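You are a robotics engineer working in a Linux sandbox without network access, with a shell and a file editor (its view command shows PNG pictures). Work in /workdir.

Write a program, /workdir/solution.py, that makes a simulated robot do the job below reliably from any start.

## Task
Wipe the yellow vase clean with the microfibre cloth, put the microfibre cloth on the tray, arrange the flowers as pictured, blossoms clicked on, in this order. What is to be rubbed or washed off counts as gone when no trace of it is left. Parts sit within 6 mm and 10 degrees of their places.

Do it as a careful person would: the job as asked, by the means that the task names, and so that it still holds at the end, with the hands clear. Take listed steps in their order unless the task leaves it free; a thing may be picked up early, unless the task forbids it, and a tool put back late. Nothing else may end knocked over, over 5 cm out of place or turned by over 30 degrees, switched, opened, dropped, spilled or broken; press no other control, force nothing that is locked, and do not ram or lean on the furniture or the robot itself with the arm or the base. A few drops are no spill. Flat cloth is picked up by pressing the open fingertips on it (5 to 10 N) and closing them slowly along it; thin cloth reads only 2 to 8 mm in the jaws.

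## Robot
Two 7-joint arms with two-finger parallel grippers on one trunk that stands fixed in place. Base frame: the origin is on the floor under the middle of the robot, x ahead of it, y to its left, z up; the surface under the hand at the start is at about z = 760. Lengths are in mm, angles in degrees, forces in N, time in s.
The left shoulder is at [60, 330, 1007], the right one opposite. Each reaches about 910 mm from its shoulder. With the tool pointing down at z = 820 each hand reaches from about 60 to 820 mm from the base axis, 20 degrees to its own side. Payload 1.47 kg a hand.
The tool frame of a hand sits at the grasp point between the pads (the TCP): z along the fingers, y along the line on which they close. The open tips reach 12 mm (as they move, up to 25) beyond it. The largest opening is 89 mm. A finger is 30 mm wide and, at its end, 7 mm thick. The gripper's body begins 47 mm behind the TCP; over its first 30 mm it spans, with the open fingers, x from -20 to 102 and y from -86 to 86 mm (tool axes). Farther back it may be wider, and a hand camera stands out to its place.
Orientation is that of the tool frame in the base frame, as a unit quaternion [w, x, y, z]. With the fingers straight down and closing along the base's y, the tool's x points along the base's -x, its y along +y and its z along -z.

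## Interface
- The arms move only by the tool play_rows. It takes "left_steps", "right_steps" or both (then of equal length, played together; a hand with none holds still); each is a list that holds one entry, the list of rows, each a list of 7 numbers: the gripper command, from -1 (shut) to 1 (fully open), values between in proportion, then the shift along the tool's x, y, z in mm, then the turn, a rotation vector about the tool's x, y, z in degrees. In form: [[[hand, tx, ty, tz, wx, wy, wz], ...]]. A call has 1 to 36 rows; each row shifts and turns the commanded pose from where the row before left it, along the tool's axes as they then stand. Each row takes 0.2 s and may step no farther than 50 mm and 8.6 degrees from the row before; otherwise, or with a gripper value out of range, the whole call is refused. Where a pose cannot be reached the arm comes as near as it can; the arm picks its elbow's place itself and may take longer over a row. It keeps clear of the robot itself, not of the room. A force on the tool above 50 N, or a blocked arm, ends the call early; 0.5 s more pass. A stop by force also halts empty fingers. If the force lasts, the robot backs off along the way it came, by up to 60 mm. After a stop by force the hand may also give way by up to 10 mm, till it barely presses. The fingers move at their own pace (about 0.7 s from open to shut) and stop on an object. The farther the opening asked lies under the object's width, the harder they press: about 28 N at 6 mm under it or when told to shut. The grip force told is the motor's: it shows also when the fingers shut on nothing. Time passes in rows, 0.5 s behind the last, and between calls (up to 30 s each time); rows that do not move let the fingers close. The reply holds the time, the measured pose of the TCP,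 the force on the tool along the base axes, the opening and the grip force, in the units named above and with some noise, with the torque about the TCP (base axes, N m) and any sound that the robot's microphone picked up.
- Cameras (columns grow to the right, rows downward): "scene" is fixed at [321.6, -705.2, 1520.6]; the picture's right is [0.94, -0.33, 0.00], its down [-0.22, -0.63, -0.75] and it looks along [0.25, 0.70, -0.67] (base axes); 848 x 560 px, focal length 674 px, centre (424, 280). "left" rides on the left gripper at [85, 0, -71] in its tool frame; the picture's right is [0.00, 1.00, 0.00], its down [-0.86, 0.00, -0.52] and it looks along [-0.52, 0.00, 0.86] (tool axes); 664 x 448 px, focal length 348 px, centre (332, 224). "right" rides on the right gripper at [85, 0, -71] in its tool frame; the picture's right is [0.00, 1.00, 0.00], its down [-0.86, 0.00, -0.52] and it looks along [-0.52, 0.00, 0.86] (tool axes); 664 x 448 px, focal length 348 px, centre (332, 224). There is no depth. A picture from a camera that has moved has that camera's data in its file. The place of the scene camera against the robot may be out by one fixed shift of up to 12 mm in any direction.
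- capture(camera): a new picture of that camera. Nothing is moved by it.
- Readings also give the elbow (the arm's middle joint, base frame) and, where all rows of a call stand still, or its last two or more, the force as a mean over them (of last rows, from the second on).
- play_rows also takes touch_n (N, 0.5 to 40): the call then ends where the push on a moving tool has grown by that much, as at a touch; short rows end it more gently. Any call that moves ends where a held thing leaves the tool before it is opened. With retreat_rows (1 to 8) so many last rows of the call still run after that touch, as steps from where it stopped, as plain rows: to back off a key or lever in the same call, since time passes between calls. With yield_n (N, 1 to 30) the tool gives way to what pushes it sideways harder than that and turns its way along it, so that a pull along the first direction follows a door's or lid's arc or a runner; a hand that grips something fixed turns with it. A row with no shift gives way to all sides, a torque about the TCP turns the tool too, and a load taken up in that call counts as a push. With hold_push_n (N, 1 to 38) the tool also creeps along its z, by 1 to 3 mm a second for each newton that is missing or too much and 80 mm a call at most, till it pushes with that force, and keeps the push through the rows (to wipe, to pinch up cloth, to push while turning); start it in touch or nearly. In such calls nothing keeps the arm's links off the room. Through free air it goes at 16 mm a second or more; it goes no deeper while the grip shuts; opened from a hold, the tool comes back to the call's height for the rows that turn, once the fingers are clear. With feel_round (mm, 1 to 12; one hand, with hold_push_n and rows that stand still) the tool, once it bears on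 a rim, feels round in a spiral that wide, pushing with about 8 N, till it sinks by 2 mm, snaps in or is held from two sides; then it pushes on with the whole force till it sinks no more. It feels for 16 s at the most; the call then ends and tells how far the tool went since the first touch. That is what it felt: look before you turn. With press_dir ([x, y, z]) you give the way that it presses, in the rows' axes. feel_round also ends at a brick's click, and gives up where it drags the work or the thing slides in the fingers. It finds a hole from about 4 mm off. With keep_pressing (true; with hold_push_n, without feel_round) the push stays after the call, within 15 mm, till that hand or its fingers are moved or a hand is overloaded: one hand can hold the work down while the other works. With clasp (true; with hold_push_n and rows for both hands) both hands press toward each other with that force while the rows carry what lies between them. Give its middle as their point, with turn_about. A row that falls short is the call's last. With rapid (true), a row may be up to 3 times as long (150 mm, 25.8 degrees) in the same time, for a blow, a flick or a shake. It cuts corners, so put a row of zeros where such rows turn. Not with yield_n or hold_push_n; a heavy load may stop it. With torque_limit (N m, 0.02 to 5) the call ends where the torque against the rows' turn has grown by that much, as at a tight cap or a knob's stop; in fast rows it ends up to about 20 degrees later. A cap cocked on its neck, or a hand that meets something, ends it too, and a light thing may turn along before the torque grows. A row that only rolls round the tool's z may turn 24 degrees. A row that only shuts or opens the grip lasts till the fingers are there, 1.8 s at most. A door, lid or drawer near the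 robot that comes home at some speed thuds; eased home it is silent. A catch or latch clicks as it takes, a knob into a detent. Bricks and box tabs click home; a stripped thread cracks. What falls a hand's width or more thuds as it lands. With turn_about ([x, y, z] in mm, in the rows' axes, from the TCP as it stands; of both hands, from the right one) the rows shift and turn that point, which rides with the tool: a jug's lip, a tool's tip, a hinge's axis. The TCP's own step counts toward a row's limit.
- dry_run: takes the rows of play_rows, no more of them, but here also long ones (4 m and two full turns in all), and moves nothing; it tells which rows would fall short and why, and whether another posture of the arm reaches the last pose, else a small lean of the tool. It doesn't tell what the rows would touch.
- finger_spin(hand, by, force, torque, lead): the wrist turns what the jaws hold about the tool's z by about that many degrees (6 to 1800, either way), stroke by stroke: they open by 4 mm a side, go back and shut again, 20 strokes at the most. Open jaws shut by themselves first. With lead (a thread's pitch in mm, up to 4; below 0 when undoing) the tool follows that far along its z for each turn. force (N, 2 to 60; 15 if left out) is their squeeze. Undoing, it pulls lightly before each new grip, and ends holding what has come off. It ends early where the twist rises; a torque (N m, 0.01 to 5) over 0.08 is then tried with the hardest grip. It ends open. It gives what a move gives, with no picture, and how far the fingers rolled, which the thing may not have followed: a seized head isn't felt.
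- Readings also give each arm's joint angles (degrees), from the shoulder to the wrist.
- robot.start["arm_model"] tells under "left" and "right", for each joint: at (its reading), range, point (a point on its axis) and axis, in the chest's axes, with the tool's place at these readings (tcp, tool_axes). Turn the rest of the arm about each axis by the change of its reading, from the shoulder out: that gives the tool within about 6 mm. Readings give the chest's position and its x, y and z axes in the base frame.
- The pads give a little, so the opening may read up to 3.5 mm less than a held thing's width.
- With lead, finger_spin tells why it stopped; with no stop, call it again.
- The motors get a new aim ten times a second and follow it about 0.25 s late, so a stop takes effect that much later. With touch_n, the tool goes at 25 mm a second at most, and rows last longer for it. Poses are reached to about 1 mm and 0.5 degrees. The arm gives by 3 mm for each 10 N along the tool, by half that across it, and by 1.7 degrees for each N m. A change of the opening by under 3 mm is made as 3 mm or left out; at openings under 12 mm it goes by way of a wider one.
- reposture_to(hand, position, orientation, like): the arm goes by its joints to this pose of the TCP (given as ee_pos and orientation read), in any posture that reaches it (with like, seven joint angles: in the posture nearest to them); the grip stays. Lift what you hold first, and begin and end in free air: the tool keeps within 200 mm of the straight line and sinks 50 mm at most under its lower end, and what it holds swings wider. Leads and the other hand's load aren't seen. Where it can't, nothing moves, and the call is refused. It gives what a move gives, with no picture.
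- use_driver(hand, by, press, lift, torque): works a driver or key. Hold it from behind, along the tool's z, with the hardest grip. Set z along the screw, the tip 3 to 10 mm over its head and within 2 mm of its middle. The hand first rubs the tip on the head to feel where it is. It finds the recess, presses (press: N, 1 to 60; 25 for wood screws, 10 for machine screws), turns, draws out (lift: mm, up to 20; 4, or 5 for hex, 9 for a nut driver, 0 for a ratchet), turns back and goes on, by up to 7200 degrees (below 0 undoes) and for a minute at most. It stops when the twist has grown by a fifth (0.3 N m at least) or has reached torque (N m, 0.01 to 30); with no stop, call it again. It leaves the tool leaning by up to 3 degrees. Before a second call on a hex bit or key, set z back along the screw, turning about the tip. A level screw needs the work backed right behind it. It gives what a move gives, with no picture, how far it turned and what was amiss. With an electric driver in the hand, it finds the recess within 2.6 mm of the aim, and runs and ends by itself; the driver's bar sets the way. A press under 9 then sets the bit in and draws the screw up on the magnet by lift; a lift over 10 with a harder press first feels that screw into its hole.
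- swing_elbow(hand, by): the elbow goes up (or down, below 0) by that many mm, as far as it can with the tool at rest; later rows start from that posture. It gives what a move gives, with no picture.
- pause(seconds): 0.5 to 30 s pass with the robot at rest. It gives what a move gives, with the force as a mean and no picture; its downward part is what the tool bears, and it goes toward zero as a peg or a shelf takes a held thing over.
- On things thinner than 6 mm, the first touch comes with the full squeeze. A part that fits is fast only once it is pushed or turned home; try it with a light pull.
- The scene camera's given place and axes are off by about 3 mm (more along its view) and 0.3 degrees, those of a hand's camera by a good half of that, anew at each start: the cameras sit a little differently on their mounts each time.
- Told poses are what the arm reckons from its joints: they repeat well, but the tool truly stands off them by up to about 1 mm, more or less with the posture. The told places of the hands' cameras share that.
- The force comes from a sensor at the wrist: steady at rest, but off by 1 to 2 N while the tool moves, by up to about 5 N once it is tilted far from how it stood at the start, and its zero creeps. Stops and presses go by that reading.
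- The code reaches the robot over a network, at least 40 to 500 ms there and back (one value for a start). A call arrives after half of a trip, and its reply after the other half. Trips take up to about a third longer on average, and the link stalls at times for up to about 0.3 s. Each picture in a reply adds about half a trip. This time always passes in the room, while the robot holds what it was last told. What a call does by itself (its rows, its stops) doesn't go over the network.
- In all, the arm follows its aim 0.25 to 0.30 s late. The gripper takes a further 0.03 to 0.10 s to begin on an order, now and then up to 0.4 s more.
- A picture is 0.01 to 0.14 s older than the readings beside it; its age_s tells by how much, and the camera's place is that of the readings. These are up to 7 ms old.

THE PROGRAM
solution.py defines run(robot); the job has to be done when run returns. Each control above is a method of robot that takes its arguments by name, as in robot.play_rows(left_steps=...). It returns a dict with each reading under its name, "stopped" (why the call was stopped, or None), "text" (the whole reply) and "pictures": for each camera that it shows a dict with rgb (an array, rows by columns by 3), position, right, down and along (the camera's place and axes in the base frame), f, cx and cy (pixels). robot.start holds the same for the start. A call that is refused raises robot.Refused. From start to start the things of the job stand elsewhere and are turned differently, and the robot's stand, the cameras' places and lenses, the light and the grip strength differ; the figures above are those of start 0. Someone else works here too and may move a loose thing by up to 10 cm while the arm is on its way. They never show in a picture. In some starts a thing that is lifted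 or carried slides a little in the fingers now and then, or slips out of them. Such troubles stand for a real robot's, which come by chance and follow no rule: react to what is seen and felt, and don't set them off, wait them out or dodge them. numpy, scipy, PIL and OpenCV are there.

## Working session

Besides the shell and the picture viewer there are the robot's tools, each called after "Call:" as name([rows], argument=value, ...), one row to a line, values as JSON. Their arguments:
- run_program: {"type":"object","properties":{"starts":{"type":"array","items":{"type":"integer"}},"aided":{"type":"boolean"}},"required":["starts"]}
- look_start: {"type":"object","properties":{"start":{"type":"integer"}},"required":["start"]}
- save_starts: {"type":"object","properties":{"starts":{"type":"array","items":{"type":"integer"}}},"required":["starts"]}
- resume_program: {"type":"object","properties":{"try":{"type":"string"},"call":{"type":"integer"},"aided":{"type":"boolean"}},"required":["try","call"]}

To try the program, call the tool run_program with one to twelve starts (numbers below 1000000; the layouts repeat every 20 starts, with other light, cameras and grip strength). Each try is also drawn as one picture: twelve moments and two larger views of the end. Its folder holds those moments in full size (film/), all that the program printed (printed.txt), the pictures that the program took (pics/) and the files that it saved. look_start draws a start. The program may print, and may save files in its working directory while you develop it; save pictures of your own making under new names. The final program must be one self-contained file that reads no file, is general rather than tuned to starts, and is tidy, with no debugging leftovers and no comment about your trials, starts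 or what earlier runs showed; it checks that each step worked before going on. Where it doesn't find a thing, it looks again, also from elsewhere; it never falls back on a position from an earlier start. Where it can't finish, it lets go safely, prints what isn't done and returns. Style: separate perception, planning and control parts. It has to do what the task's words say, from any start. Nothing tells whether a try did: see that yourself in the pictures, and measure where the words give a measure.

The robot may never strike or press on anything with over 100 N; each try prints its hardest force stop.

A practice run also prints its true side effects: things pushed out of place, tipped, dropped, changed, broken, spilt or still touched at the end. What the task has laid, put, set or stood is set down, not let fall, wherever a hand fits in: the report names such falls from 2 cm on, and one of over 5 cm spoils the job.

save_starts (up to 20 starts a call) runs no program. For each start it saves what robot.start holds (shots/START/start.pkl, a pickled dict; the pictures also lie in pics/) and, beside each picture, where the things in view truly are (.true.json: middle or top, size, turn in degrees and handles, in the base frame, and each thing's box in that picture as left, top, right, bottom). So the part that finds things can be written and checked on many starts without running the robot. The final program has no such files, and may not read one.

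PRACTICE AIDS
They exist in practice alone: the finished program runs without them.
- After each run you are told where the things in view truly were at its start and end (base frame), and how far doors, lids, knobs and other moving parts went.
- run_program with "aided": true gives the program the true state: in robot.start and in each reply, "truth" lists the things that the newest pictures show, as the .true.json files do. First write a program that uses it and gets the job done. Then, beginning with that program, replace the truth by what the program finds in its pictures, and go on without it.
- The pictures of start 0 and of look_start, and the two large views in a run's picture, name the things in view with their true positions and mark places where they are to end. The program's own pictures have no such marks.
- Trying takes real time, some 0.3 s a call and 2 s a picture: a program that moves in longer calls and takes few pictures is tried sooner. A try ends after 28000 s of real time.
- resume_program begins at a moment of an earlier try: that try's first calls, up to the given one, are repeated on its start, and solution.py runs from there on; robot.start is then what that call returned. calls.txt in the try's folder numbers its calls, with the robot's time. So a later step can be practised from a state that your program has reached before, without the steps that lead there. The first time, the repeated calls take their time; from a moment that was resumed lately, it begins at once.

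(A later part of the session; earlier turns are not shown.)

```bash
cd /workdir; cat src/e_scene.py
```

```text
# =============================================================================
# Planning: the scene
# =============================================================================
def box(place, centre, half):
    return place @ pose(centre), np.array(half, float)


def ground_obstacles(ground):
    """The stand, the tray with the bottle, the unseen corner behind it, the leaflet and the cabinet at the left."""
    rods = [(carry(ground.stand, top * (1, 1, 0)), carry(ground.stand, top - drop * Z), radius)
            for tops, drop, radius in ((STAND_SOCKETS, 7, 11.0), (STAND_PEGS, 2, 4.0)) for top in tops]
    foot = origin(ground.bottle)
    rods += [(foot + 30 * Z, foot + 120 * Z, BOTTLE_RADIUS + 4),
             (foot + 160 * Z, foot + (BOTTLE_HEIGHT - 40) * Z, 55.0)]
    length, width, _ = TRAY_SIZE / 2
    slope = LEAFLET_FACE[2] - LEAFLET_FACE[1]
    face = ground.leaflet @ frame(LEAFLET_FACE.mean(0), slope, X)
    boxes = [box(ground.stand, (0, 0, 0), STAND_SIZE * (0.5, 0.5, 1) + (2, 2, 0)),
             box(ground.tray, (0, 0, 0), (length, width, TRAY_SIZE[2])),
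             box(ground.tray, (2 - length, 0, 0), (5, width + 2, TRAY_RIM)),
             box(ground.tray, (0, width - 2, 0), (length, 5, TRAY_RIM)),
             box(ground.tray, (length + 200, 0, 0), (205, 700, 450)),
             box(ground.tray, (length, width + 210, 0), (length - 20, 200, 450)),
             box(face, (5, 0, 0), (12, LEAFLET_FACE[1, 1] + 6, norm(slope) / 2 + 4)),
             box(ground.leaflet, (68, 0, 0), (32, LEAFLET_FACE[1, 1] + 6, LEAFLET_FACE[2, 2] + 4)),
             box(ground.table, (560, TABLE_WIDTH + 400, 0), (400, 400, 1500))]
    return Obstacles(rods, boxes)


def vase_obstacles(vase):
    foot = origin(vase)
    rim = foot + ring(31, VASE_HEIGHTS[-1] - 6, 8)
    return Obstacles([(foot + 40 * Z, foot + 52 * Z, 53.0), (foot + 60 * Z, foot + 105 * Z, 38.0)]
                     + [(a, b, 7.0) for a, b in zip(rim, np.roll(rim, 1, 0))])


def part_obstacles(parts, shrink=0.0):
    return Obstacles([(a, b, radius - shrink) for part in parts for a, b, radius in part.rods()], floor=0.0)


# Till the table is seen, the arms keep high over it and away from its left end.
UNSEEN_TABLE = Obstacles(boxes=[box(pose(), (700, 0, TABLE_Z), (480, 900, 270)),
                                box(pose(), (730, 1000, TABLE_Z), (400, 400, 1500))])


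@dataclass
class Scene:
    """Where things are, as far as is known."""
    ground: Ground
    vase: np.ndarray
    cloth: np.ndarray = None
    loose: list = field(default_factory=list)
    holder: np.ndarray = None                     # its pose, once it sits in the vase
    sprigs: dict = field(default_factory=dict)    # tube -> pose in the holder's frame, turned as its blossom is
    blossoms: set = field(default_factory=set)    # the tubes whose sprigs bear one
    misses: list = field(default_factory=list)    # tool poses of grasps that failed

    def put_holder(self, place):
        """Note that the holder sits in the vase at that place."""
        self.holder = frame(origin(place), Z, axis_of(place, 0))
        self.vase = pose(origin(place) * (1, 1, 0) + TABLE_Z * Z)

    def sprig(self, tube):
        return Part("sprig", self.holder @ self.sprigs[tube])

    def blossom(self, tube):
        return Part(blossom_colour(tube), self.sprig(tube).place @ pose(BUD_TOP * Z))

    def flowers(self):
        return [self.sprig(tube) for tube in self.sprigs] + [self.blossom(tube) for tube in self.blossoms]

    def mounted(self):
        return [] if self.holder is None else [Part("holder", self.holder), *self.flowers()]

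    def steps_left(self):
        """Kinds and tubes of the parts still to be mounted, in the leaflet's order; the far left first."""
        tubes = list(range(len(HOLDER_MOUTHS)))
        if self.holder is not None:
            tubes[1:] = sorted(tubes[1:], key=lambda tube: -axis_of(self.holder @ HOLDER_MOUTHS[tube]) @ (1, 2, 0))
        return ([("holder", None)] * (self.holder is None)
                + [("sprig", tube) for tube in tubes if tube not in self.sprigs]
                + [(blossom_colour(tube), tube) for tube in tubes if tube not in self.blossoms])

    def seats(self, kind, tube):
        """The poses in which a part is mounted, one for each way that it may be turned."""
        if kind == "holder":
            return pose(origin(self.vase) + HOLDER_SEAT * Z) @ turn(Z, HOLDER_YAW + np.arange(4) * 90.0)
        rolls = turn(Z, np.arange(0, 360, 15))
        if kind == "sprig":
            return self.holder @ HOLDER_MOUTHS[tube] @ pose(-SPRIG_SINKS * Z) @ rolls
        return self.sprig(tube).place @ pose(BUD_TOP * Z) @ rolls

    def fixed(self):
        """All obstacles but the loose parts."""
        return ground_obstacles(self.ground) + vase_obstacles(self.vase) + part_obstacles(self.mounted())

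    def obstacles(self):
        found = self.fixed() + part_obstacles(self.loose)
        if self.cloth is not None:
            found += Obstacles(boxes=[(pose(self.cloth), np.array([CLOTH_RADIUS, CLOTH_RADIUS, 1.8 * CLOTH_HEIGHT]))])
        return found

    def spots_for(self, kind, step, around=None, radius=150.0):
        """Points on the surfaces where a loose part of that kind may be."""
        points = self.ground.open_spots(step, around, radius)
        return points if kind == "sprig" else points[self.fixed().distance(points + 14 * Z) > 1]

    def covers(self, kind):
        """Convex pieces over what might be mistaken for a loose part of that kind."""
        pieces = [carry(self.ground.leaflet, LEAFLET_FACE), *part_pieces(self.mounted())]
        pieces += [carry(self.vase, piece) for piece in VASE_LOOK.pieces]
        if self.cloth is not None and kind not in BLOSSOM_LOOKS:
            pieces.append(self.cloth + rod(1.5 * CLOTH_RADIUS, 5, CLOTH_HEIGHT))
        return pieces


def blossom_colour(tube):
    return "pink" if tube else "white"


# =============================================================================
# Planning: grasps
# =============================================================================
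@dataclass(frozen=True)
class Grip:
    """A way to hold a thing."""
    name: str
    use: str         # what the hand can do with the thing then: "mount" it, "pass" it on or only "rest" it
    opening: float   # with which the fingers come and go
    widths: tuple    # between which the shut fingers read if they hold it
    heights: tuple   # of the gripped spot on the thing's axis, the best first
    depths: tuple    # of the fingertips beyond that spot, the best first
    slack: tuple     # how far it may sit off in the fingers: across, between them, along its axis, and turns
    cost: float = 0.0

    def reach(self):
        return finger_reach(np.mean(self.widths))

    def holds(self, azimuths, leans):
        """Tool poses that come down on the thing's axis, leaning with the camera on the lower side."""
        tools = pose(self.heights[0] * Z) @ turn(Z, azimuths) @ turn(Y, leans) @ turn(X, 180)
        return backed(tools, self.reach() - self.depths[0] + np.abs(leans) / 12 * (self.name == "bud"))


BY_TUBE = Grip("tube", "mount", 36, (9, 17), (50,), (9,), (2.5, 1.5, 1.5, 1, 4, 5))
BY_PETALS = Grip("petals", "mount", 50, (22, 39), (PETAL_HEIGHT,), (11,), (2.5, 1.5, 1.0, 3, 5, 8))
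BY_BUD = Grip("bud", "mount", 30, (7.5, 14), (107,), (5,), (1.8, 1, 1.2, 1.2, 5, 0))
BY_STEM = Grip("stem", "pass", 22, (2, 8), (26, 18, 33, 10), (8, 6, 4.5, 3, 1.5), (2.5, 1.5, 3, 1.5, 6, 0), 1.5)
BY_LEAVES = Grip("leaves", "pass", 52, (3, 42), (70,), (12, 9, 6), (4, 4, 4, 10, 10, 0), 3.5)
BY_HEAD = Grip("head", "rest", 20, (4, 14), (114, 118), (8, 6, 4), (3, 2, 3, 3, 10, 0), 6.0)
BY_SIDES = Grip("sides", "rest", 50, (20, 39), (22, 16), (11, 8), (3, 3, 3, 8, 8, 10), 4.0)
BY_FOLD = Grip("fold", "rest", 60, (2.5, 35), (), (), ())
BLOSSOM_GRIPS = (BY_PETALS, BY_SIDES, replace(BY_SIDES, opening=43, cost=5.5))
# The grips for each kind of part: first the one from its top, then ever less handy ones from any side.
GRIPS = {"holder": (BY_TUBE,), "pink": BLOSSOM_GRIPS, "white": BLOSSOM_GRIPS,
         "sprig": (BY_BUD, BY_STEM, replace(BY_STEM, opening=14, cost=2.5), BY_LEAVES, BY_HEAD)}
LEAN_COSTS = {"tube": {-20: 0.6, -10: 0.2, 0: 0.0, 10: 0.15, 20: 0.5},
              "petals": {0: 0.1, 10: 0.0, 20: 0.2, 30: 0.7, 40: 1.5},
              "bud": {0: 0.0, 10: 0.3, 20: 0.9}}
HOVER = 60.0        # the hand waits so far behind a grasp
RISES = {"holder": 70.0, "sprig": 75.0, "pink": 32.0, "white": 32.0}  # a held part waits so far over its seat
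DETOUR_COST = 4.5   # of setting a part down and taking it anew
PARKS = {"left": (170, 580, 1150), "right": (170, -580, 1150)}


@dataclass
class Held:
    """A thing in a hand, with its pose in the tool frame, and how often it has missed its seat."""
    part: Part
    grip: Grip
    misses: int = 0

    def hand(self):
        return np.vstack([hand_balls(np.mean(self.grip.widths)), self.part.balls()])

    def leaving(self):
        """Balls that fill the hand as it lets go and draws back."""
        hand = hand_balls(self.grip.opening)
        return np.vstack([hand, *(hand[2 * FINGER_BALLS:] - (0, 0, back, 0) for back in (HOVER / 2, HOVER))])

    def hand_up(self):
        """The turn about the part's axis that brings the hand to the part's x side."""
        return turn(Z, -azimuth_of((0.3, 0, -1) @ self.part.place[:3, :3]))


@dataclass
class Plan:
    """A tool pose, the joint angles from which the hand comes to it, and what that costs."""
    side: str
    tool: np.ndarray
    joints: np.ndarray
    cost: float
    grip: Grip = None
    part: Part = None


def fingers_gap(obstacles, hand, tools):
    fingers = hand[:2 * FINGER_BALLS]
    return obstacles.clearance(carry(tools, fingers[:, :3]), fingers[:, 3])


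def cheapest(plans):
    return min((plan for plan in plans if plan), key=lambda plan: plan.cost, default=None)


def axial_grasps(part, grip):
    """Tool poses that take the part from its top, with their leans and costs."""
    steps = {"tube": np.arange(45, 360, 90), "petals": np.arange(0, 360, 18), "bud": np.arange(0, 360, 20)}
    azimuths, leans = grid(steps[grip.name], list(LEAN_COSTS[grip.name]))
    costs = np.array([LEAN_COSTS[grip.name][lean] for lean in leans])
    if grip is BY_PETALS:  # three petals on the pads hold better than two
        costs += 0.8 * (azimuths % 36 == 0)
    return part.place @ grip.holds(azimuths, leans), leans, costs


def side_grasps(part, grip, clear):
    """Tool poses that take the part from above as it lies, each as good as the test clear allows, and their costs."""
    axis, sprig = axis_of(part.place), part.kind == "sprig"
    azimuths, leans, spins = grid(np.arange(0, 360, 30), np.arange(0, 76, 15) if sprig else (0, 20, 40),
                                  np.arange(0, 360, 180 if sprig else 30))
    fingers = -heading(azimuths, 90 - leans)
    ways = frame(np.zeros(3), fingers, axis if sprig else heading(azimuth_of(axis))) @ turn(Z, spins)
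    costs = leans / 90 + (np.abs(fingers @ axis) / 2 if sprig else 0.5 * np.sin(np.radians(spins)) ** 2)
    kept = ((leans > 0) | (azimuths == 0)) & ((np.abs(fingers @ axis) < 0.52) | (not sprig))
    shifts = [(0, 0)] + [(7, 0), (-7, 0), (0, 2), (0, -2)] * (not sprig)
    spot, depth, shift = np.array(grid(*(range(len(v)) for v in (grip.heights, grip.depths, shifts))), int)
    offsets = np.column_stack([np.array(shifts)[shift], np.array(grip.depths)[depth] - grip.reach()])
    tools = pose(carry(part.place, along(*grip.heights))[spot]) @ ways[kept, None] @ pose(offsets)
    extra = np.where(clear(tools), 0.06 * spot ** 2 + 0.08 * depth ** 2 + 0.4 * (shift > 0), np.inf)
    if not sprig:  # a blossom can only be stood up if no part of the hand is then under its foot
        hand = hand_balls(grip.opening)
        extra += 3 * ((carry(inverse(part.place) @ tools, hand[:, :3])[..., 2] - hand[:, 3]).min(-1) < 2.5)
    best = (np.arange(len(tools)), extra.argmin(1))
    return tools[best], costs[kept] + extra[best]


def parked(kinematics, side):
    """Joint angles at which the arm is out of the way."""
    return kinematics.solve(frame(PARKS[side], -Z, np.subtract(PARKS[side], kinematics.points[0]))[None])[0][0]


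def opposite(side):
    return SIDES[1 - SIDES.index(side)]


class Planner:
    """Chooses hands, grasps and postures in the scene; joints holds each arm's present angles."""

    def __init__(self, scene, kinematics, joints):
        self.scene, self.kinematics, self.joints = scene, kinematics, joints
        self.parks = {side: arm.obstacles(parked(arm, side), hand_balls(FULL_OPENING), 15)
                      for side, arm in kinematics.items()}

    def rate(self, side, hand, obstacles, stages, least_gap, costs):
        """Joint angles at the first stage and full costs of the candidates that pass through the stages."""
        joints, full = np.zeros((len(costs), 7)), np.full(len(costs), np.inf)
        worth = np.flatnonzero(np.isfinite(costs))
        reach = Reach(self.kinematics[side], hand, obstacles)
        joints[worth], strain = reach.rate([stage[worth] for stage in stages], least_gap)
        worth, strain = worth[np.isfinite(strain)], strain[np.isfinite(strain)]
        if len(worth):
            room = replace(reach, obstacles=obstacles + self.parks[opposite(side)]).gap(joints[worth])
            full[worth] = (costs[worth] + strain + norm(joints[worth] - self.joints[side]) / 400
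                           + np.where(room < least_gap, np.inf, np.clip(1 - room / 20, 0, 1) ** 2))
        return joints, full

    def choose(self, side, hand, obstacles, stages, least_gap, costs):
        """The plan for the cheapest candidate's last stage, or None."""
        joints, costs = self.rate(side, hand, obstacles, stages, least_gap, costs)
        if not np.isfinite(costs).any():
            return None
        best = costs.argmin()
        return Plan(side, stages[-1][best], joints[best], costs[best])

    @staticmethod
    def tightness(hand, obstacles, tools, wanted=10.0):
        """A cost for coming near the rods among the obstacles."""
        gaps = Obstacles(obstacles.rods, floor=0.0).clearance(carry(tools, hand[:, :3]), hand[:, 3])
        return 1.5 * np.clip(1 - gaps / wanted, 0, None) ** 2

    def put(self, side, held, tube):
        """How the hand mounts what it holds."""
        kind, place = held.part.kind, held.part.place
        seats = self.scene.seats(kind, tube)
        tools, way = seats @ inverse(place), axis_of(seats[0]) * RISES[kind]
        hand, obstacles = hand_balls(held.grip.opening), self.scene.obstacles()
        joint = carry(seats[0], SPRIG_SINKS * Z * (kind == "sprig"))
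        sight = np.linspace(joint, carry(shifted(tools, way / 2), origin(CAMERA_IN_TOOL)), 12)[2:]
        others = [part for part in self.scene.flowers() if norm(carry(part.place, BUD_TOP * Z) - joint) > 10]
        costs = np.clip(1 - part_obstacles(others).distance(sight).min(0) / 8, 0, 2) / 2
        costs += self.tightness(hand, part_obstacles(self.scene.flowers()), tools)
        stages = [shifted(tools, way), backed(tools, 40), shifted(tools, way / 2), tools]
        return self.choose(side, hand, obstacles, stages, 2.0, costs)

    def lean_costs(self, side, kind, tube):
        """For each lean of a grasp from the top, what it costs to mount the part with that hand."""
        grip, costs = GRIPS[kind][0], {}
        for lean in LEAN_COSTS[grip.name]:
            plan = self.put(side, Held(Part(kind, inverse(grip.holds(45.0, lean))), grip), tube)
            costs[lean] = plan.cost if plan else np.inf
        return costs

    def pick(self, parts, tube):
        """Which of the parts to take for the tube, with which hand and how."""
        kind, best = parts[0].kind, None
        sequels = {side: self.lean_costs(side, kind, tube) for side in SIDES}
        for grip in GRIPS[kind]:
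            if best is None or best.cost > grip.cost + 1:
                best = cheapest([best, *(plan for part in parts for plan in self._picks(part, grip, sequels))])
        return best

    def _picks(self, part, grip, sequels):
        others, fixed = [other for other in self.scene.loose if other is not part], self.scene.fixed()
        obstacles = fixed + part_obstacles([part]) + part_obstacles(others, shrink=3.0)
        hand, shut = hand_balls(grip.opening), hand_balls(np.mean(grip.widths))

        def clear(tools):
            return ((fingers_gap(obstacles.near(part.middle(), 160), hand, tools) > 1.2)
                    & (fingers_gap(fixed.near(part.middle(), 160), shut, tools) > 0.2))

        if grip.use == "mount":
            tools, leans, costs = axial_grasps(part, grip)
            costs = np.where(clear(tools), costs, np.inf)
            onward = {side: np.array([sequels[side][lean] for lean in leans]) for side in SIDES}
        else:
            tools, costs = side_grasps(part, grip, clear)
            onward = {side: min(sequels[opposite(side)].values()) if grip.use == "pass" else 1.0 for side in SIDES}
        balls = part.balls()
        buried = part_obstacles(others).clearance(balls[:, :3] + along(12, 24)[:, None], balls[:, 3]).min() < -4
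        costs = (costs + grip.cost + 1.5 * buried + 4 * max(SURE - part.score, 0)
                 + self.tightness(hand, fixed + part_obstacles(others), tools))
        for miss in self.scene.misses:
            costs += 2.5 * ((norm(origin(tools) - origin(miss)) < 15) & (axis_of(tools) @ axis_of(miss) > 0.94)
                            & (np.abs(axis_of(tools, 1) @ axis_of(miss, 1)) > 0.9))
        stages = [backed(tools, HOVER), shifted(tools, lift_of(part)), backed(tools, 20), tools]
        for side in SIDES:
            extra = np.minimum(onward[side], np.inf if grip is BY_BUD else DETOUR_COST)
            plan = self.choose(side, hand, obstacles, stages, 1.2, costs + extra)
            yield plan and replace(plan, grip=grip, part=part)

    def rest(self, side, held):
        """Where to set down what the hand holds, so that either hand can take it from there."""
        obstacles, ground, kind = self.scene.obstacles(), self.scene.ground, held.part.kind
        points = ground.open_spots(40, margin=65.0)
        points = points[(points[:, 2] == TABLE_Z) & (ground.height(points, 40) == TABLE_Z)]
        room = Obstacles(obstacles.rods, obstacles.boxes, 0.0).distance(points + 15 * Z)
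        costs = np.clip(1 - room / 75, 0, None) * 4 + np.where(room < 28, np.inf, 0)
        for kinematics in self.kinematics.values():
            tools = frame(points + 40 * Z, -Z, points - kinematics.points[0])
            joints, reached = kinematics.solve(tools)
            costs += np.where(reached, kinematics.strain(joints), 3)
        best = np.argsort(costs)[:16]
        azimuths, elevations = grid(np.arange(0, 360, 30), (10, 22, 36))
        ways, extra = turn(Z, np.arange(0, 360, 20)), np.zeros(18)
        if kind == "sprig":
            ways = frame(3 * Z - 55 * heading(azimuths), heading(azimuths, elevations), Z) @ held.hand_up()
            extra = elevations / 12
        elif held.grip.use == "rest":  # a blossom that cannot be stood up is laid where there is more room
            azimuths, rolls = grid(np.arange(120, 241, 30), np.arange(-40, 41, 10))
            ways = np.vstack([ways, pose(3 * Z) @ tipped(azimuths) @ turn(Z, rolls) @ held.hand_up()])
            extra = np.append(extra, 5 + np.abs(rolls) / 40)
        places = turned(points[best], ways)
        tools, balls = places @ inverse(held.part.place), Part(kind, pose()).balls()
        centres = carry(places, balls[:, :3])
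        room = np.minimum(Obstacles(obstacles.rods, obstacles.boxes, 0.0).clearance(centres, balls[:, 3]),
                          ground.inside(centres).min(1) - 35)
        costs = np.add.outer(costs[best], extra).ravel() + np.where(room < 8, np.inf, 0)
        stages = [shifted(tools, HOVER * Z), backed(tools, 40), tools]
        return self.choose(side, hand_balls(held.grip.opening), obstacles, stages, 1.0, costs)

    def show(self, side, held, tube):
        """How the hand shows the sprig to the other one, which is to take its bud and plant it; or None."""
        other, obstacles = opposite(side), self.scene.obstacles()
        lean_costs = self.lean_costs(other, "sprig", tube)
        if np.isinf(min(lean_costs.values())):
            return None
        toward = np.sign(self.kinematics[other].points[0, 1])
        x, y, z, azimuths, elevations = grid(np.arange(280, 600, 70), np.arange(-280, 281, 80), (860, 930, 1010),
                                             toward * np.array([60, 90, 120]), (30, 55))
        places = (frame(np.stack([x, y, z], 1), heading(azimuths, elevations), Z)
                  @ held.hand_up() @ pose(-PART_MIDDLES["sprig"] * Z))
        over_table = self.scene.ground.inside(carry(places, along(0, SPRIG_LENGTH))).min(1) > 60
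        tools = places @ inverse(held.part.place)
        joints, costs = self.rate(side, held.hand(), obstacles, [tools, backed(tools, HOVER)], 25,
                                  np.where(over_table, (z - 860) / 200, np.inf))
        found = []
        for i in np.argsort(costs)[:min(40, np.isfinite(costs).sum())]:
            taking = self.take(other, places[i], self.kinematics[side].obstacles(joints[i], held.leaving()), lean_costs)
            if taking:
                found.append(Plan(side, tools[i], joints[i], costs[i] + taking.cost))
            if len(found) == 8:
                break
        return cheapest(found)

    def take(self, side, sprig, giver, lean_costs):
        """How the hand takes the bud of a sprig that is shown to it, beside the giver's arm."""
        azimuths, leans = grid(np.arange(0, 360, 30), list(lean_costs))
        hand, tools, obstacles = hand_balls(BY_BUD.opening), sprig @ BY_BUD.holds(azimuths, leans), self.scene.obstacles()
        stages = [backed(tools, HOVER), backed(tools, 30), tools]
        room = Reach(self.kinematics[side], hand, obstacles).hand_gap(stages[0])
        costs = (np.array([lean_costs[lean] + LEAN_COSTS["bud"][lean] for lean in leans])
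                 + np.clip(3 - room / 15, 0, 3) + self.tightness(hand, obstacles, tools, 50))
        return self.choose(side, hand, obstacles + giver, stages, 12, costs)

    def nudge(self, side, tube):
        """How the shut fingertips press on a mounted blossom."""
        top, hand = self.scene.blossom(tube).place @ pose(PETAL[:, 2].max() * Z), hand_balls(0)
        tools = backed(top @ turn(Z, np.arange(0, 360, 15)) @ turn(X, 180), finger_reach(0))
        return self.choose(side, hand, self.scene.obstacles(), [backed(tools, 40), backed(tools, 6)], 2.0,
                           np.zeros(len(tools)))

    def view(self, side, hand, target, azimuth, elevation, distance):
        """How the hand's camera gets to see the target from about that direction and distance."""
        turns, tilts, steps, rolls = grid((0, -15, 15, -35, 35), (0, 15), (0, 60), np.arange(0, 360, 30))
        out = heading(azimuth + turns, np.minimum(elevation + tilts, 90))
        cameras = frame(target + (distance + steps)[:, None] * out, -out, heading(azimuth + 90)) @ turn(Z, rolls)
        tools = cameras @ inverse(CAMERA_IN_TOOL)
        costs = (np.abs(turns) + tilts) / 30 + steps / 100 + angle_between(axis_of(tools), -Z) / 60
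        return self.choose(side, hand, self.scene.obstacles(), [tools], 25, costs)

    def flank(self, side, hand, sprig, elevations, others=Obstacles(), tried=()):
        """How the hand's camera gets to see the top of a sprig past the fingers, and not from a pose that was tried."""
        around = np.arange(0, 360, 30)
        azimuths, elevations, distances, rolls = grid(around, elevations, (185, 235), around)
        target, out = carry(sprig, BUD_TOP * Z), heading(azimuths, elevations) @ sprig[:3, :3].T
        tools = frame(target + distances[:, None] * out, -out) @ turn(Z, rolls) @ turn(X, -10) @ inverse(CAMERA_IN_TOOL)
        obstacles = self.scene.obstacles() + others
        before = obstacles.distance(target + np.multiply.outer(np.arange(35, 180, 12), out)).min(0)
        greens = part_obstacles(self.scene.loose + self.scene.mounted())
        behind = greens.distance(target - np.multiply.outer(np.arange(35, 330, 12), out)).min(0)
        costs = (4 * np.clip(1 - before / 20, 0, 2) + np.clip(1 - behind / 20, 0, 1) + elevations / 60
                 + distances / 150 + angle_between(axis_of(tools), -Z) / 90)
        for tool in tried:
            costs += 10 * (angle_between(out, carry(tool, origin(CAMERA_IN_TOOL)) - target) < 35)
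        return self.choose(side, hand, obstacles, [tools], 30, costs)

    def cloth(self, side, points):
        """How to pinch the cloth at, or lay it on, the first of the points that is in reach."""
        azimuths, leans, order = grid(np.arange(0, 360, 15), (0, -8, 8, -16, 16), range(len(points)))
        tips = points[order.astype(int)] + 14 * Z
        tools = backed(pose(tips) @ turn(Z, azimuths) @ turn(Y, leans) @ turn(X, 180), finger_reach(BY_FOLD.opening))
        hand, obstacles = hand_balls(BY_FOLD.opening), self.scene.fixed() + part_obstacles(self.scene.loose)
        costs = np.abs(leans) / 10 + order / 2 + self.tightness(hand, obstacles, tools, 35)
        return self.choose(side, hand, obstacles, [shifted(tools, height * Z) for height in (130, 60, 0)], 4, costs)

    def rim(self, side, turning=0.0, others=Obstacles()):
        """How the hand takes the vase by its rim, to hold it or to turn it by so much."""
        azimuths, leans = grid(np.arange(0, 360, 15), (0, -12, 12, -24, 24))
        top, hand = pose(origin(self.scene.vase) + (VASE_HEIGHTS[-1] - 1) * Z), hand_balls(FULL_OPENING)
        tools = [top @ turn(Z, azimuths + swing) @ turn(Y, leans) @ turn(X, 180)
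                 for swing in np.linspace(0, turning, int(abs(turning) / 20) + 2)]
        obstacles = ground_obstacles(self.scene.ground) + part_obstacles(self.scene.loose) + others
        costs = np.abs(leans) / 20 + 2 * self.tightness(hand, others, tools[0], 50)
        return self.choose(side, hand, obstacles, [backed(tools[0], HOVER), *tools, *tools[-2::-1]], 15, costs)

    def wipe(self, mark):
        """The plan for the hand that holds the vase, that for the one that wipes, and its strokes."""
        foot, found, hand = origin(self.scene.vase), [], hand_balls(12)
        clear = ground_obstacles(self.scene.ground) + part_obstacles(self.scene.loose)
        for side in SIDES:
            if not self.cloth(side, self.scene.cloth[None]):
                continue
            toward = np.sign(self.kinematics[side].points[0, 1])
            facings, tilts, ways = grid([mark.azimuth, *toward * np.arange(60, 151, 10)], (26, 38), (1, -1))
            wipe = Wipe(foot, mark, facings, tilts, ways)
            stages = [wipe.ready(), *(wipe.tool(turn, height, 15) for turn, height in wipe.corners())]
            pad = carry(wipe.tool(0, mark.height, 20), finger_reach(12) * Z) * (1, 1, 0) + (TABLE_Z + 30) * Z
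            costs = (np.abs(wrap(facings - 100 * toward)) / 50 + (facings != mark.azimuth) + (tilts - 26) / 30
                     + np.clip(1 - part_obstacles(self.scene.loose).distance(pad) / 70, 0, 1)
                     + self.tightness(hand, clear, stages[1], 25))
            joints, costs = self.rate(side, hand, clear, stages, 5, costs)
            for i in np.argsort(costs)[:min(6, np.isfinite(costs).sum())]:
                postures = self.kinematics[side].follow(np.tile(joints[i], (3, 1)), np.array(stages)[(0, 4, 5), i], 10)
                hold = self.rim(opposite(side), 0.0, self.kinematics[side].obstacles(postures[0], hand))
                if hold:
                    found.append((costs[i] + hold.cost / 2, hold, Plan(side, stages[0][i], joints[i], costs[i]),
                                  Wipe(foot, mark, facings[i], tilts[i], ways[i])))
        if not found:
            raise Trouble("the mark cannot be reached")
        return min(found, key=lambda entry: entry[0])[1:]


@dataclass
class Wipe:
    """Tool poses for wiping a mark on a vase that is turned so that the mark faces a given way."""
    foot: np.ndarray
    mark: Mark
    facing: float
    tilt: float  # of the fingers below the level
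    way: float   # 1 or -1: the side on which the camera rides

    def tool(self, turn, height, offset):
        """The pose with the fingertips so far off the wall, at a height and so far round from the mark."""
        around, fingers = self.facing + turn, -heading(self.facing + 0.7 * turn, self.tilt)
        tips = self.foot + height * Z + vase_radius(height) * heading(around) + offset * heading(around, 15)
        return backed(frame(tips, fingers, np.cross(Z, fingers) * np.expand_dims(self.way, -1)), finger_reach(12))

    def ready(self):
        return shifted(self.tool(0, self.mark.height, 80), 30 * Z)

    def corners(self):
        low, high = self.heights()[[0, -1]]
        return [(-self.sweep(), low), (0, low), (self.sweep(), low), (self.sweep(), high), (-self.sweep(), high)]

    def sweep(self):
        return np.clip(self.mark.sweep, 12, 24)

    def heights(self):
        rise = max(self.mark.rise + 3, 18)
        return np.linspace(max(self.mark.height - rise, 45), min(self.mark.height + rise, 104), 4)

    def strokes(self, shares, offset):
        """Up and down strokes at these shares of the mark's half width."""
        heights = [*self.heights(), *self.heights()[-2::-1]]
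        return [self.tool(share * self.sweep(), height, offset) for share in shares for height in heights]


def lift_of(part):
    """The way along which a part comes free: a standing sprig is drawn out along its stem."""
    return HOVER * (axis_of(part.place) if part.is_standing_sprig() else Z)
```

```bash
cd /workdir; cat src/a_head.py src/b_shapes.py; sed -n 1,245p src/d_plan.py
```

```text
"""Wipe the yellow vase, put the cloth on the tray and build the oleander posy.

The file has four parts: the shapes of the things and of the robot, perception
(pictures to poses), planning (poses to joint angles and paths) and control
(moves, skills and the job). Lengths are in mm, angles in degrees, forces in N.
A pose is a 4 x 4 matrix in the base frame; most functions take stacks of them.
"""
import collections
import copy
import itertools
import math
from dataclasses import dataclass, field, replace

import cv2
import numpy as np
from scipy import ndimage
from scipy.optimize import least_squares
from scipy.sparse import csgraph
from scipy.spatial.transform import Rotation


class Trouble(Exception):
    """A step did not work out; the caller may look again and retry."""


class Lost(Trouble):
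    """A thing is not where it was thought to be, so the table has to be looked over again."""


# =============================================================================
# Geometry
# =============================================================================
X, Y, Z = np.eye(3)


def norm(v):
    return np.linalg.norm(v, axis=-1)


def unit(v):
    v = np.asarray(v, float)
    return v / np.maximum(norm(v), 1e-9)[..., None]


def dot(a, b):
    return np.sum(np.multiply(a, b), axis=-1)


def heading(azimuth, elevation=0.0):
    """Unit vectors with the given azimuth and elevation."""
    a, e = np.broadcast_arrays(np.radians(azimuth), np.radians(elevation))
    return np.stack([np.cos(a) * np.cos(e), np.sin(a) * np.cos(e), np.sin(e)], -1)


def azimuth_of(v):
    return np.degrees(np.arctan2(v[..., 1], v[..., 0]))


def angle_between(a, b):
    return np.degrees(np.arccos(np.clip(dot(unit(a), unit(b)), -1, 1)))


def wrap(angle, period=360.0):
    return (angle + period / 2) % period - period / 2


def pose(position=(0, 0, 0), axes=np.eye(3)):
    position, axes = np.asarray(position, float), np.asarray(axes, float)
    out = np.zeros(np.broadcast_shapes(position.shape[:-1], axes.shape[:-2]) + (4, 4))
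    out[..., :3, :3], out[..., :3, 3], out[..., 3, 3] = axes, position, 1.0
    return out


def turn(axis, angle):
    """Poses turned about an axis through the origin."""
    vector = np.radians(np.asarray(angle, float))[..., None] * unit(axis)
    axes = Rotation.from_rotvec(vector.reshape(-1, 3)).as_matrix()
    return pose(axes=axes.reshape(vector.shape[:-1] + (3, 3)))


def frame(position, z, x=None):
    """Poses with the given z axis and with x as near as can be to the given one."""
    z = unit(z)
    if x is None:
        x = np.where(np.abs(z[..., 2:]) > 0.8, X, Z)
    y = unit(np.cross(z, x))
    return pose(position, np.stack(np.broadcast_arrays(np.cross(y, z), y, z), -1))


def origin(t):
    return t[..., :3, 3]


def axis_of(t, index=2):
    return t[..., :3, index]


def inverse(t):
    axes = np.swapaxes(t[..., :3, :3], -1, -2)
    return pose(-np.einsum("...ij,...j->...i", axes, origin(t)), axes)


def carry(t, points):
    """Points given in the frames t, in the base frame."""
    points = np.asarray(points, float)
    if points.ndim == 1:
        return t[..., :3, :3] @ points + origin(t)
    return points @ np.swapaxes(t[..., :3, :3], -1, -2) + origin(t)[..., None, :]


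def shifted(t, offset):
    """The poses moved by an offset along the base axes."""
    return pose(offset) @ t


def backed(t, distance):
    """Tool poses drawn back along their fingers."""
    return t @ pose(-np.multiply.outer(distance, Z))


def turn_between(a, b):
    """Rotation vector from pose a to pose b, in a's axes."""
    return Rotation.from_matrix(a[:3, :3].T @ b[:3, :3]).as_rotvec(degrees=True)


def nearest(poses, reference):
    """The pose of the stack that is turned least from the reference."""
    return poses[np.sum(poses[:, :3, :3] * reference[:3, :3], axis=(1, 2)).argmax()]


def blend(a, b, count):
    """Poses in equal steps along the straight way from a to b, both included."""
    share = np.linspace(0, 1, count + 1)[:, None]
    axes = a[:3, :3] @ Rotation.from_rotvec(share * turn_between(a, b), degrees=True).as_matrix()
    return pose(origin(a) + share * (origin(b) - origin(a)), axes)


def grid(*values):
    """All combinations of the values, as one flat array for each of them."""
    return [g.ravel().astype(float) for g in np.meshgrid(*values, indexing="ij")]


def ring(radius, height, count=16):
    return radius * heading(np.arange(count) * 360.0 / count) + height * Z


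# =============================================================================
# Shapes of the things and of the hand
# =============================================================================
TABLE_Z, TABLE_WIDTH = 760.0, 1210.0

VASE_HEIGHTS = (0, 10, 25, 45, 60, 75, 90, 105, 120, 130, 144)
VASE_RADII = (28, 38, 47, 51.5, 50, 46, 40, 34, 31, 31.5, 36)
VASE_RIM_WIDTHS = (62, 80)

HOLDER_SEAT = 122.0          # height of the seated holder's underside in the vase
HOLDER_YAW = 45.0            # the leaflet shows the tubes on the diagonals ...
VASE_FRONT = 174.0           # ... of a vase whose marked side has this azimuth
# Mouths of the five tubes in the holder's frame, the middle one first; z points out.
HOLDER_MOUTHS = frame(
    np.vstack([56.0 * Z, ring(25.5, 33.7, 4)]),
    np.vstack([Z, heading(np.arange(4) * 90.0, 70.0)]))

# A sprig's frame sits at the end of its stem, with z toward the peg.
SPRIG_LENGTH = 118.0
SPRIG_SINKS = 30.0
BUD_TOP, BUD_WIDTH = 111.0, 11.0

# A blossom's frame sits at the mouth of its tube, with z toward the petals and x to a petal's tip.
PETAL = np.array([(4.6, 0, 17), (6.1, 4.4, 16), (9.1, 7.5, 17.3), (12.8, 7.9, 20), (16.1, 5, 21.4), (18.1, 0, 22.8),
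                  (15.8, -3.8, 23.5), (12, -6.8, 24), (7.5, -7.3, 22.5), (5.1, -4.6, 18)])
PETAL_HEIGHT = 22.0
PEG_SINKS = 7.0

# The frames of the stand, the tray and the leaflet sit on the table, with x away from their front.
STAND_SIZE = np.array([240.0, 220.0, 12.0])
STAND_SOCKETS = np.array([(90, 70, 40), (90, 0, 40), (90, -70, 40), (32, 35, 40), (32, -35, 40)], float)
STAND_PEGS = np.array([(-32, 71, 22), (-32, 19, 22), (-32, -34, 22), (-88, 71, 22), (-88, 19, 22)], float)
TRAY_SIZE, TRAY_RIM = np.array([363.0, 270.0, 5.0]), 30.0
LEAFLET_FACE = np.array([(-94, -210, 3), (-94, 210, 3), (38, 210, 265), (38, -210, 265)], float)
CLOTH_HEIGHT, CLOTH_RADIUS = 25.0, 62.0
BOTTLE_RADIUS, BOTTLE_HEIGHT = 38.0, 246.0

# Rods (two ends and a radius) that fill each kind of part, and the height of its middle.
BLOSSOM_RODS = [(5 * Z, 13 * Z, 6.5)] + [(19 * Z, tip, 6.0) for tip in ring(12.3, 20, 5)]
PART_RODS = {
    "holder": [(12 * Z, carry(mouth, -5 * Z), 6.5) for mouth in HOLDER_MOUTHS]
    + [(a, b, 12.0) for a, b in zip(ring(27, 14, 8), np.roll(ring(27, 14, 8), 1, 0))],
    "sprig": [(2 * Z, 48 * Z, 2.5), (63 * Z, 84 * Z, 16.0), (102 * Z, 112 * Z, 6.0)],
    "pink": BLOSSOM_RODS,
    "white": BLOSSOM_RODS,
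    "cloth": [(0 * Z, 0 * Z, CLOTH_RADIUS)],
}
NAMES = {"holder": "holder", "sprig": "sprig", "pink": "pink blossom", "white": "white blossom", "cloth": "cloth"}
PART_MIDDLES = {"holder": 28.0, "sprig": 59.0, "pink": 12.0, "white": 12.0}

SIDES = ("left", "right")
FULL_OPENING, EMPTY = 88.8, 1.5  # what the fingers read when open, and at most when shut on nothing
FINGER_BALLS = 23
CAMERA_IN_TOOL = pose([85.0, 0.0, -71.0], np.array(
    [[0, 1, 0], [-0.8552, 0, -0.5183], [-0.5183, 0, 0.8552]]).T)


@dataclass(eq=False)
class Part:
    """A part at a pose; score tells how clearly it was seen, and views holds the close ones that showed it there."""
    kind: str
    place: np.ndarray
    score: float = 1.0
    views: list = field(default_factory=list)

    def middle(self):
        return carry(self.place, PART_MIDDLES[self.kind] * Z)

    def is_standing_sprig(self):
        return self.kind == "sprig" and axis_of(self.place)[2] > 0.8

    def rods(self):
        return [(carry(self.place, a), carry(self.place, b), radius) for a, b, radius in PART_RODS[self.kind]]

    def balls(self):
        return np.array([(*centre, radius) for a, b, radius in self.rods()
                         for centre in np.linspace(a, b, int(norm(b - a) / max(radius, 7)) + 1)])


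def tipped(azimuths):
    """Poses of a blossom that lies on its side, facing those ways."""
    return frame(10.5 * Z, heading(azimuths, 21), Z) @ pose(-14 * Z)


def finger_reach(opening):
    """How far the fingertips stand beyond the TCP."""
    return float(np.interp(opening, (0, 12, 30, 55, 72, 89), (24, 25, 24.5, 22, 18.5, 12)))


def hand_balls(opening):
    """Balls (x, y, z, radius) that fill the hand, in the tool frame; the fingers come first."""
    half, tip = opening / 2, finger_reach(opening)
    knuckle = np.array([0, np.interp(opening, (0, 30, 55, 89), (43, 56, 66, 76)),
                        np.interp(opening, (0, 30, 55, 89), (-45, -47, -53, -66)), 13])
    hinge = np.array([0, half + 11, tip - 44, 13])
    finger = [(x, half + 3.3, tip - z, 3.3) for x in (-12.3, -6, 0, 6, 12.3) for z in (3.3, 9)]
    finger += [(x, half + 6.3, tip - z, 6.5) for x in (-9.3, 0, 9.3) for z in (18, 27, 36)]
    finger += [hinge + (x, 0, 0, -3) for x in (-7, 7)] + [(hinge + knuckle) / 2, knuckle]
    body = [(3, y, z, r) for y in (-27, 0, 27) for z, r in ((-68, 33), (-100, 37), (-130, 39))]
    camera = [(92, 0, -82, 27), (65, 0, -105, 15), (-46, 0, -92, 24), (-46, 0, -110, 24)]
    wrist = [(0, 0, -165, 50), (0, 45, -165, 20), (0, 0, -210, 55), (0, 0, -250, 58)]
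    finger = np.array(finger, float)
    return np.vstack([finger, finger * (1, -1, 1, 1), body, camera, wrist])


def ball_pieces(balls):
    """Convex pieces around balls, given as rows of a centre and a radius."""
    corners = 1.08 * np.vstack([ring(1.0, 0.0, 8), ring(0.7, 0.7, 6), ring(0.7, -0.7, 6), Z, -Z])
    return [ball[:3] + ball[3] * corners for ball in balls]


def finger_pieces(opening):
    """Convex pieces that cover the fingers as the hand's camera sees them, in the tool frame."""
    half, tip = opening / 2, finger_reach(opening)
    hinge, _, knuckle = ball_pieces(hand_balls(opening)[FINGER_BALLS - 3:FINGER_BALLS])
    pieces = [np.stack(grid((-15.5, 15.5), (half - 0.7, half + thick), (tip - start, tip - end)), 1)
              for thick, start, end in ((7.5, -0.5, 15), (13.5, 12, 50))]
    pieces.append(np.vstack([hinge, knuckle]))
    return pieces + [piece * (1, -1, 1) for piece in pieces]


def vase_radius(height):
    return np.interp(height, VASE_HEIGHTS, VASE_RADII)


# =============================================================================
# Planning: kinematics, clearance and paths
# =============================================================================
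class Kinematics:
    """Forward and inverse kinematics of one arm, for many poses at once."""

    LEVER = 300.0  # weighs turns against shifts

    def __init__(self, start, side):
        model, chest = start["arm_model"][side], np.array(start["chest position"], float)
        self.rest = np.array(model["at"], float)
        self.limits = np.array(model["range"], float) + (6, -6)
        self.limits[3] = (32, 166)
        self.points = np.array(model["point"], float) + chest
        self.axes = unit(model["axis"])
        tool_axes = Rotation.from_matrix(np.array(model["tool_axes"], float).T).as_matrix()
        self.tool = pose(np.array(model["tcp"], float) + chest, tool_axes)
        self.skew = np.array([np.cross(np.eye(3), a) for a in self.axes])

    def forward(self, joints):
        """Tool poses, and a point on each joint's axis with that axis."""
        angles = np.radians(np.atleast_2d(joints) - self.rest)[..., None, None]
        count = len(angles)
        rotation, shift = np.tile(np.eye(3), (count, 1, 1)), np.zeros((count, 3))
        points, axes = np.empty((count, 7, 3)), np.empty((count, 7, 3))
        for i, skew in enumerate(self.skew):
            points[:, i], axes[:, i] = rotation @ self.points[i] + shift, rotation @ self.axes[i]
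            rotation = rotation @ (np.eye(3) + np.sin(angles[:, i]) * skew
                                   + (1 - np.cos(angles[:, i])) * (skew @ skew))
            shift = points[:, i] - rotation @ self.points[i]
        return pose(shift, rotation) @ self.tool, points, axes

    def _error(self, joints, goals):
        tool, points, axes = self.forward(joints)
        r = goals[..., :3, :3] @ tool[:, :3, :3].transpose(0, 2, 1)
        sine = (r[:, (2, 0, 1), (1, 2, 0)] - r[:, (1, 2, 0), (2, 0, 1)]) / 2
        angle = np.arctan2(norm(sine), (np.trace(r, axis1=1, axis2=2) - 1) / 2)
        error = np.hstack([(origin(goals) - origin(tool)) / self.LEVER, unit(sine) * angle[:, None]])
        levers = np.cross(axes, origin(tool)[:, None] - points) / self.LEVER
        return error, np.concatenate([levers, axes], 2).transpose(0, 2, 1)

    def follow(self, joints, goals, rounds=5, relax=0):
        """Joint angles near the given ones that reach the goals, and whether they do.

        During the first `relax` rounds the elbow and wrist also drift to an easy posture.
        """
        joints = np.array(np.atleast_2d(joints), float)
        for i in range(rounds):
            error, jacobian = self._error(joints, goals)
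            wish = np.radians(joints) * (0, 0, -0.4, 0, -0.2, 0, 0) * (i < relax)
            square = jacobian @ jacobian.transpose(0, 2, 1) + 4e-4 * np.eye(6)
            rest = error[..., None] - jacobian @ wish[..., None]
            step = np.degrees((jacobian.transpose(0, 2, 1) @ np.linalg.solve(square, rest))[..., 0] + wish)
            joints += step * np.minimum(1, 30 / np.maximum(np.abs(step).max(1), 1e-9))[:, None]
            if relax:
                joints[:, 6] = wrap(joints[:, 6])
            joints[:, :6] = np.clip(joints[:, :6], self.limits[:6, 0], self.limits[:6, 1])
        reached = norm(self._error(joints, goals)[0]) * self.LEVER < 1.0
        return joints, reached & (np.abs(joints[:, 6]) < self.limits[6, 1])

    def solve(self, goals):
        """Elbow-up joint angles for the goals, and whether they reach them."""
        wrist = carry(goals, -250.0 * Z) - self.points[0]
        joints = np.tile([0.0, -5.0, 0.0, 110.0, 0.0, 65.0, 0.0], (len(goals), 1))
        joints[:, 0] = azimuth_of(wrist) * np.sign(self.axes[0, 2])
        tool, _, axes = self.forward(joints)
        x_now, x_goal = axis_of(tool, 0), axis_of(goals, 0)
        joints[:, 6] = np.degrees(np.arctan2(dot(np.cross(x_now, x_goal), axes[:, 6]), dot(x_now, x_goal)))
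        return self.follow(joints, goals, rounds=18, relax=12)

    def strain(self, joints):
        """How awkward the postures are: 0 is easy, 1 is near some limit."""
        size = np.abs(joints)
        terms = [(size[:, 2] / 70) ** 2, (size[:, 4] / 110) ** 2, (size[:, 6] / 170) ** 8,
                 np.clip((58 - joints[:, 3]) / 24, 0, 1) ** 2, np.clip((joints[:, 3] - 150) / 16, 0, 1) ** 2,
                 np.clip(1 - size[:, 5] / 20, 0, 1) * (0.2 + size[:, 4] / 60)]
        return np.sum(terms, axis=0)

    def balls(self, joints, hand):
        """Centres and radii of balls that fill the hand (given in the tool frame) and the arm."""
        tool, points, axes = self.forward(joints)
        shoulder, elbow, wrist = points[:, 0], points[:, 3], points[:, 4]
        forearm = axes[:, 4] * np.sign(dot(axes[:, 4], elbow - wrist))[:, None]
        links = [wrist + d * forearm for d in (0, 70, 140, 210, 280)]
        links += [elbow + share * (shoulder - elbow) for share in (0, 0.33, 0.66, 1)]
        radii = (72, 62, 62, 62, 66, 95, 85, 85, 105)
        centres = np.concatenate([carry(tool, hand[:, :3]), np.stack(links, 1)], 1)
        return centres, np.concatenate([hand[:, 3], radii])

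    def obstacles(self, joints, hand, margin=0.0):
        """The arm as the other one has to keep clear of it; its own guard wants more room around the shoulder."""
        centres, radii = self.balls(joints, hand)
        balls = zip(centres.reshape(-1, 3), np.tile(radii + margin, len(centres)))
        column = (self.points[0] - 250 * Z, self.points[0] + 80 * Z, 140.0)
        return Obstacles([column, *((centre, centre, radius) for centre, radius in balls)])


class Obstacles:
    """The table top with rods (two ends, radius) and boxes (pose, half sizes) on it."""

    def __init__(self, rods=(), boxes=(), floor=TABLE_Z):
        self.rods, self.boxes, self.floor = list(rods), list(boxes), floor

    def __add__(self, other):
        return Obstacles(self.rods + other.rods, self.boxes + other.boxes, max(self.floor, other.floor))

    def near(self, point, radius):
        """Those of the obstacles that come so near to the point."""
        rods = [(a, b, r) for a, b, r in self.rods if norm(point - (a + b) / 2) < radius + r + norm(b - a) / 2]
        boxes = [box for box in self.boxes if Obstacles(boxes=[box], floor=0.0).distance(point) < radius]
        return Obstacles(rods, boxes, self.floor)

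    def distance(self, points):
        """Distance of each point from the nearest surface."""
        flat = points.reshape(-1, 3).astype(np.float32)
        least = flat[:, 2] - self.floor
        if self.rods:
            starts, ends, radii = (np.array(v, np.float32) for v in zip(*self.rods))
            spans = ends - starts
            lengths = np.maximum(dot(spans, spans), 1e-6)
            centre = flat.mean(0)
            starts = starts - centre
            for i in range(0, len(flat), 8000):
                part = flat[i:i + 8000] - centre
                along = part @ spans.T - dot(starts, spans)
                share = np.clip(along / lengths, 0, 1)
                square = (dot(part, part)[:, None] - 2 * part @ starts.T + dot(starts, starts)
                          - share * (2 * along - share * lengths))
                gaps = np.sqrt(np.maximum(square, 0)) - radii
                least[i:i + 8000] = np.minimum(least[i:i + 8000], gaps.min(1))
        for place, half in self.boxes:
            excess = np.abs(carry(inverse(place), flat)) - half
            least = np.minimum(least, norm(np.maximum(excess, 0)) + np.minimum(excess.max(1), 0))
        return least.reshape(points.shape[:-1])

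    def clearance(self, centres, radii):
        """The least gap around each set of balls."""
        return (self.distance(centres) - radii).min(-1)


@dataclass
class Reach:
    """What one arm can do among the obstacles, with the hand as it is (balls in the tool frame)."""
    kinematics: Kinematics
    hand: np.ndarray
    obstacles: Obstacles

    def hand_gap(self, tools):
        return self.obstacles.clearance(carry(tools, self.hand[:, :3]), self.hand[:, 3])

    def gap(self, joints):
        return self.obstacles.clearance(*self.kinematics.balls(joints, self.hand))

    def rate(self, stages, least_gap, joints=None):
        """Judge candidates that pass through the stacks of tool poses in turn.

        Returns the joint angles at the first stage and the worst strain on the way,
        which is infinite where a candidate does not work.
        """
        first, strain = np.zeros((len(stages[0]), 7)), np.full(len(stages[0]), np.inf)
        alive = np.arange(len(strain))
        for stage in reversed(stages):
            if len(alive):
                alive = alive[self.hand_gap(stage[alive]) >= least_gap]
        if not len(alive):
            return first, strain
        if joints is None:
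            joints, good = self.kinematics.solve(stages[0][alive])
        else:
            joints, good = self.kinematics.follow(np.tile(joints, (len(alive), 1)), stages[0][alive], 8)
        first[alive], worst = joints, self.kinematics.strain(joints)
        for stage in stages[1:]:
            before = joints
            joints, reached = self.kinematics.follow(joints, stage[alive])
            good &= reached & (np.abs(joints - before).max(1) < 35)
            worst = np.maximum(worst, self.kinematics.strain(joints))
        if good.any():
            good[good] = np.minimum(self.gap(joints[good]), self.gap(first[alive[good]])) >= least_gap - 0.2
        strain[alive[good]] = worst[good]
        return first, strain

    def _waypoints(self, start, goal):
        """Postures above and around the two ends, and high ones between them."""
        nodes = []
        for joints in (start, goal):
            tool = self.kinematics.forward(joints)[0][0]
            inward = unit((self.kinematics.points[0] - origin(tool)) * (1, 1, 0))
            up, back, side = grid((0, 60, 130, 220, 320), (-80, 0, 80, 170), (-120, 0, 120))
            offsets = up[:, None] * Z + back[:, None] * inward + side[:, None] * np.cross(Z, inward)
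            tools = np.vstack([shifted(tool, offsets), backed(tool, np.array([40.0, 90.0, 150.0]))])
            found, good = self.kinematics.follow(np.tile(joints, (len(tools), 1)), tools, 8)
            nodes += list(found[good])
        for joints in np.linspace(start, goal, 4):
            nodes += [(joints[0], shoulder, 0, elbow, 0, wrist, joints[6])
                      for shoulder, elbow, wrist in ((-30, 120, 90), (-15, 95, 100), (0, 70, 95), (-15, 110, 55))]
        return np.array(nodes)

    def path(self, start, goal, margin, shun=None):
        """Joint angles to pass through from start to goal, keeping the margin where the ends allow; or None.

        shun tells of points whether the hand had better not stop there.
        """
        ends, weights = np.array([start, goal]), np.array([1, 1, 1, 0.8, 0.5, 0.5, 0.3])
        end_tools, end_gaps = self.kinematics.forward(ends)[0], self.gap(ends)

        def snag(a, b):
            """The posture between the two that lacks the most room, or None."""
            way = np.linspace(a, b, int(np.abs(a - b) @ weights / 2.5) + 3)
            for joints in (way[::5], way):
                away = norm(origin(self.kinematics.forward(joints)[0])[:, None] - origin(end_tools))
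                need = np.minimum(margin, (end_gaps - 3 + np.maximum(0.15, 0.15 - end_gaps / 40) * away).min(1))
                lack = need - self.gap(joints)
                if lack.max() > 0:
                    return joints[lack.argmax()]
            return None

        if snag(start, goal) is None:
            return [goal]
        nodes = self._waypoints(start, goal)
        nodes = np.vstack([ends, nodes[self.gap(nodes) >= margin]])
        spans = (nodes - nodes[:, None]) * weights
        lengths, checked = norm(spans) + 15, np.zeros(spans.shape[:2], bool)
        if shun:
            lengths += 150 * shun(origin(self.kinematics.forward(nodes)[0]))
        for _ in range(500):
            distance, before = csgraph.dijkstra(lengths, indices=0, return_predecessors=True)
            if not np.isfinite(distance[1]):
                break
            route = [1]
            while route[0]:
                route.insert(0, before[route[0]])
            for a, b in zip(route, route[1:]):
                blocked = None if checked[a, b] else snag(nodes[a], nodes[b])
                checked[a, b] = True
                if blocked is not None:  # steps that pass near the snag become dearer too
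                    to_snag = ((blocked - nodes) * weights)[:, None]
                    share = np.clip(dot(to_snag, spans) / (dot(spans, spans) + 1e-9), 0, 1)
                    lengths[(norm(to_snag - share[..., None] * spans) < 10) & ~checked] += 30
                    lengths[a, b] = 0
                    break
            else:
                return list(nodes[route[1:]])
        return None
```

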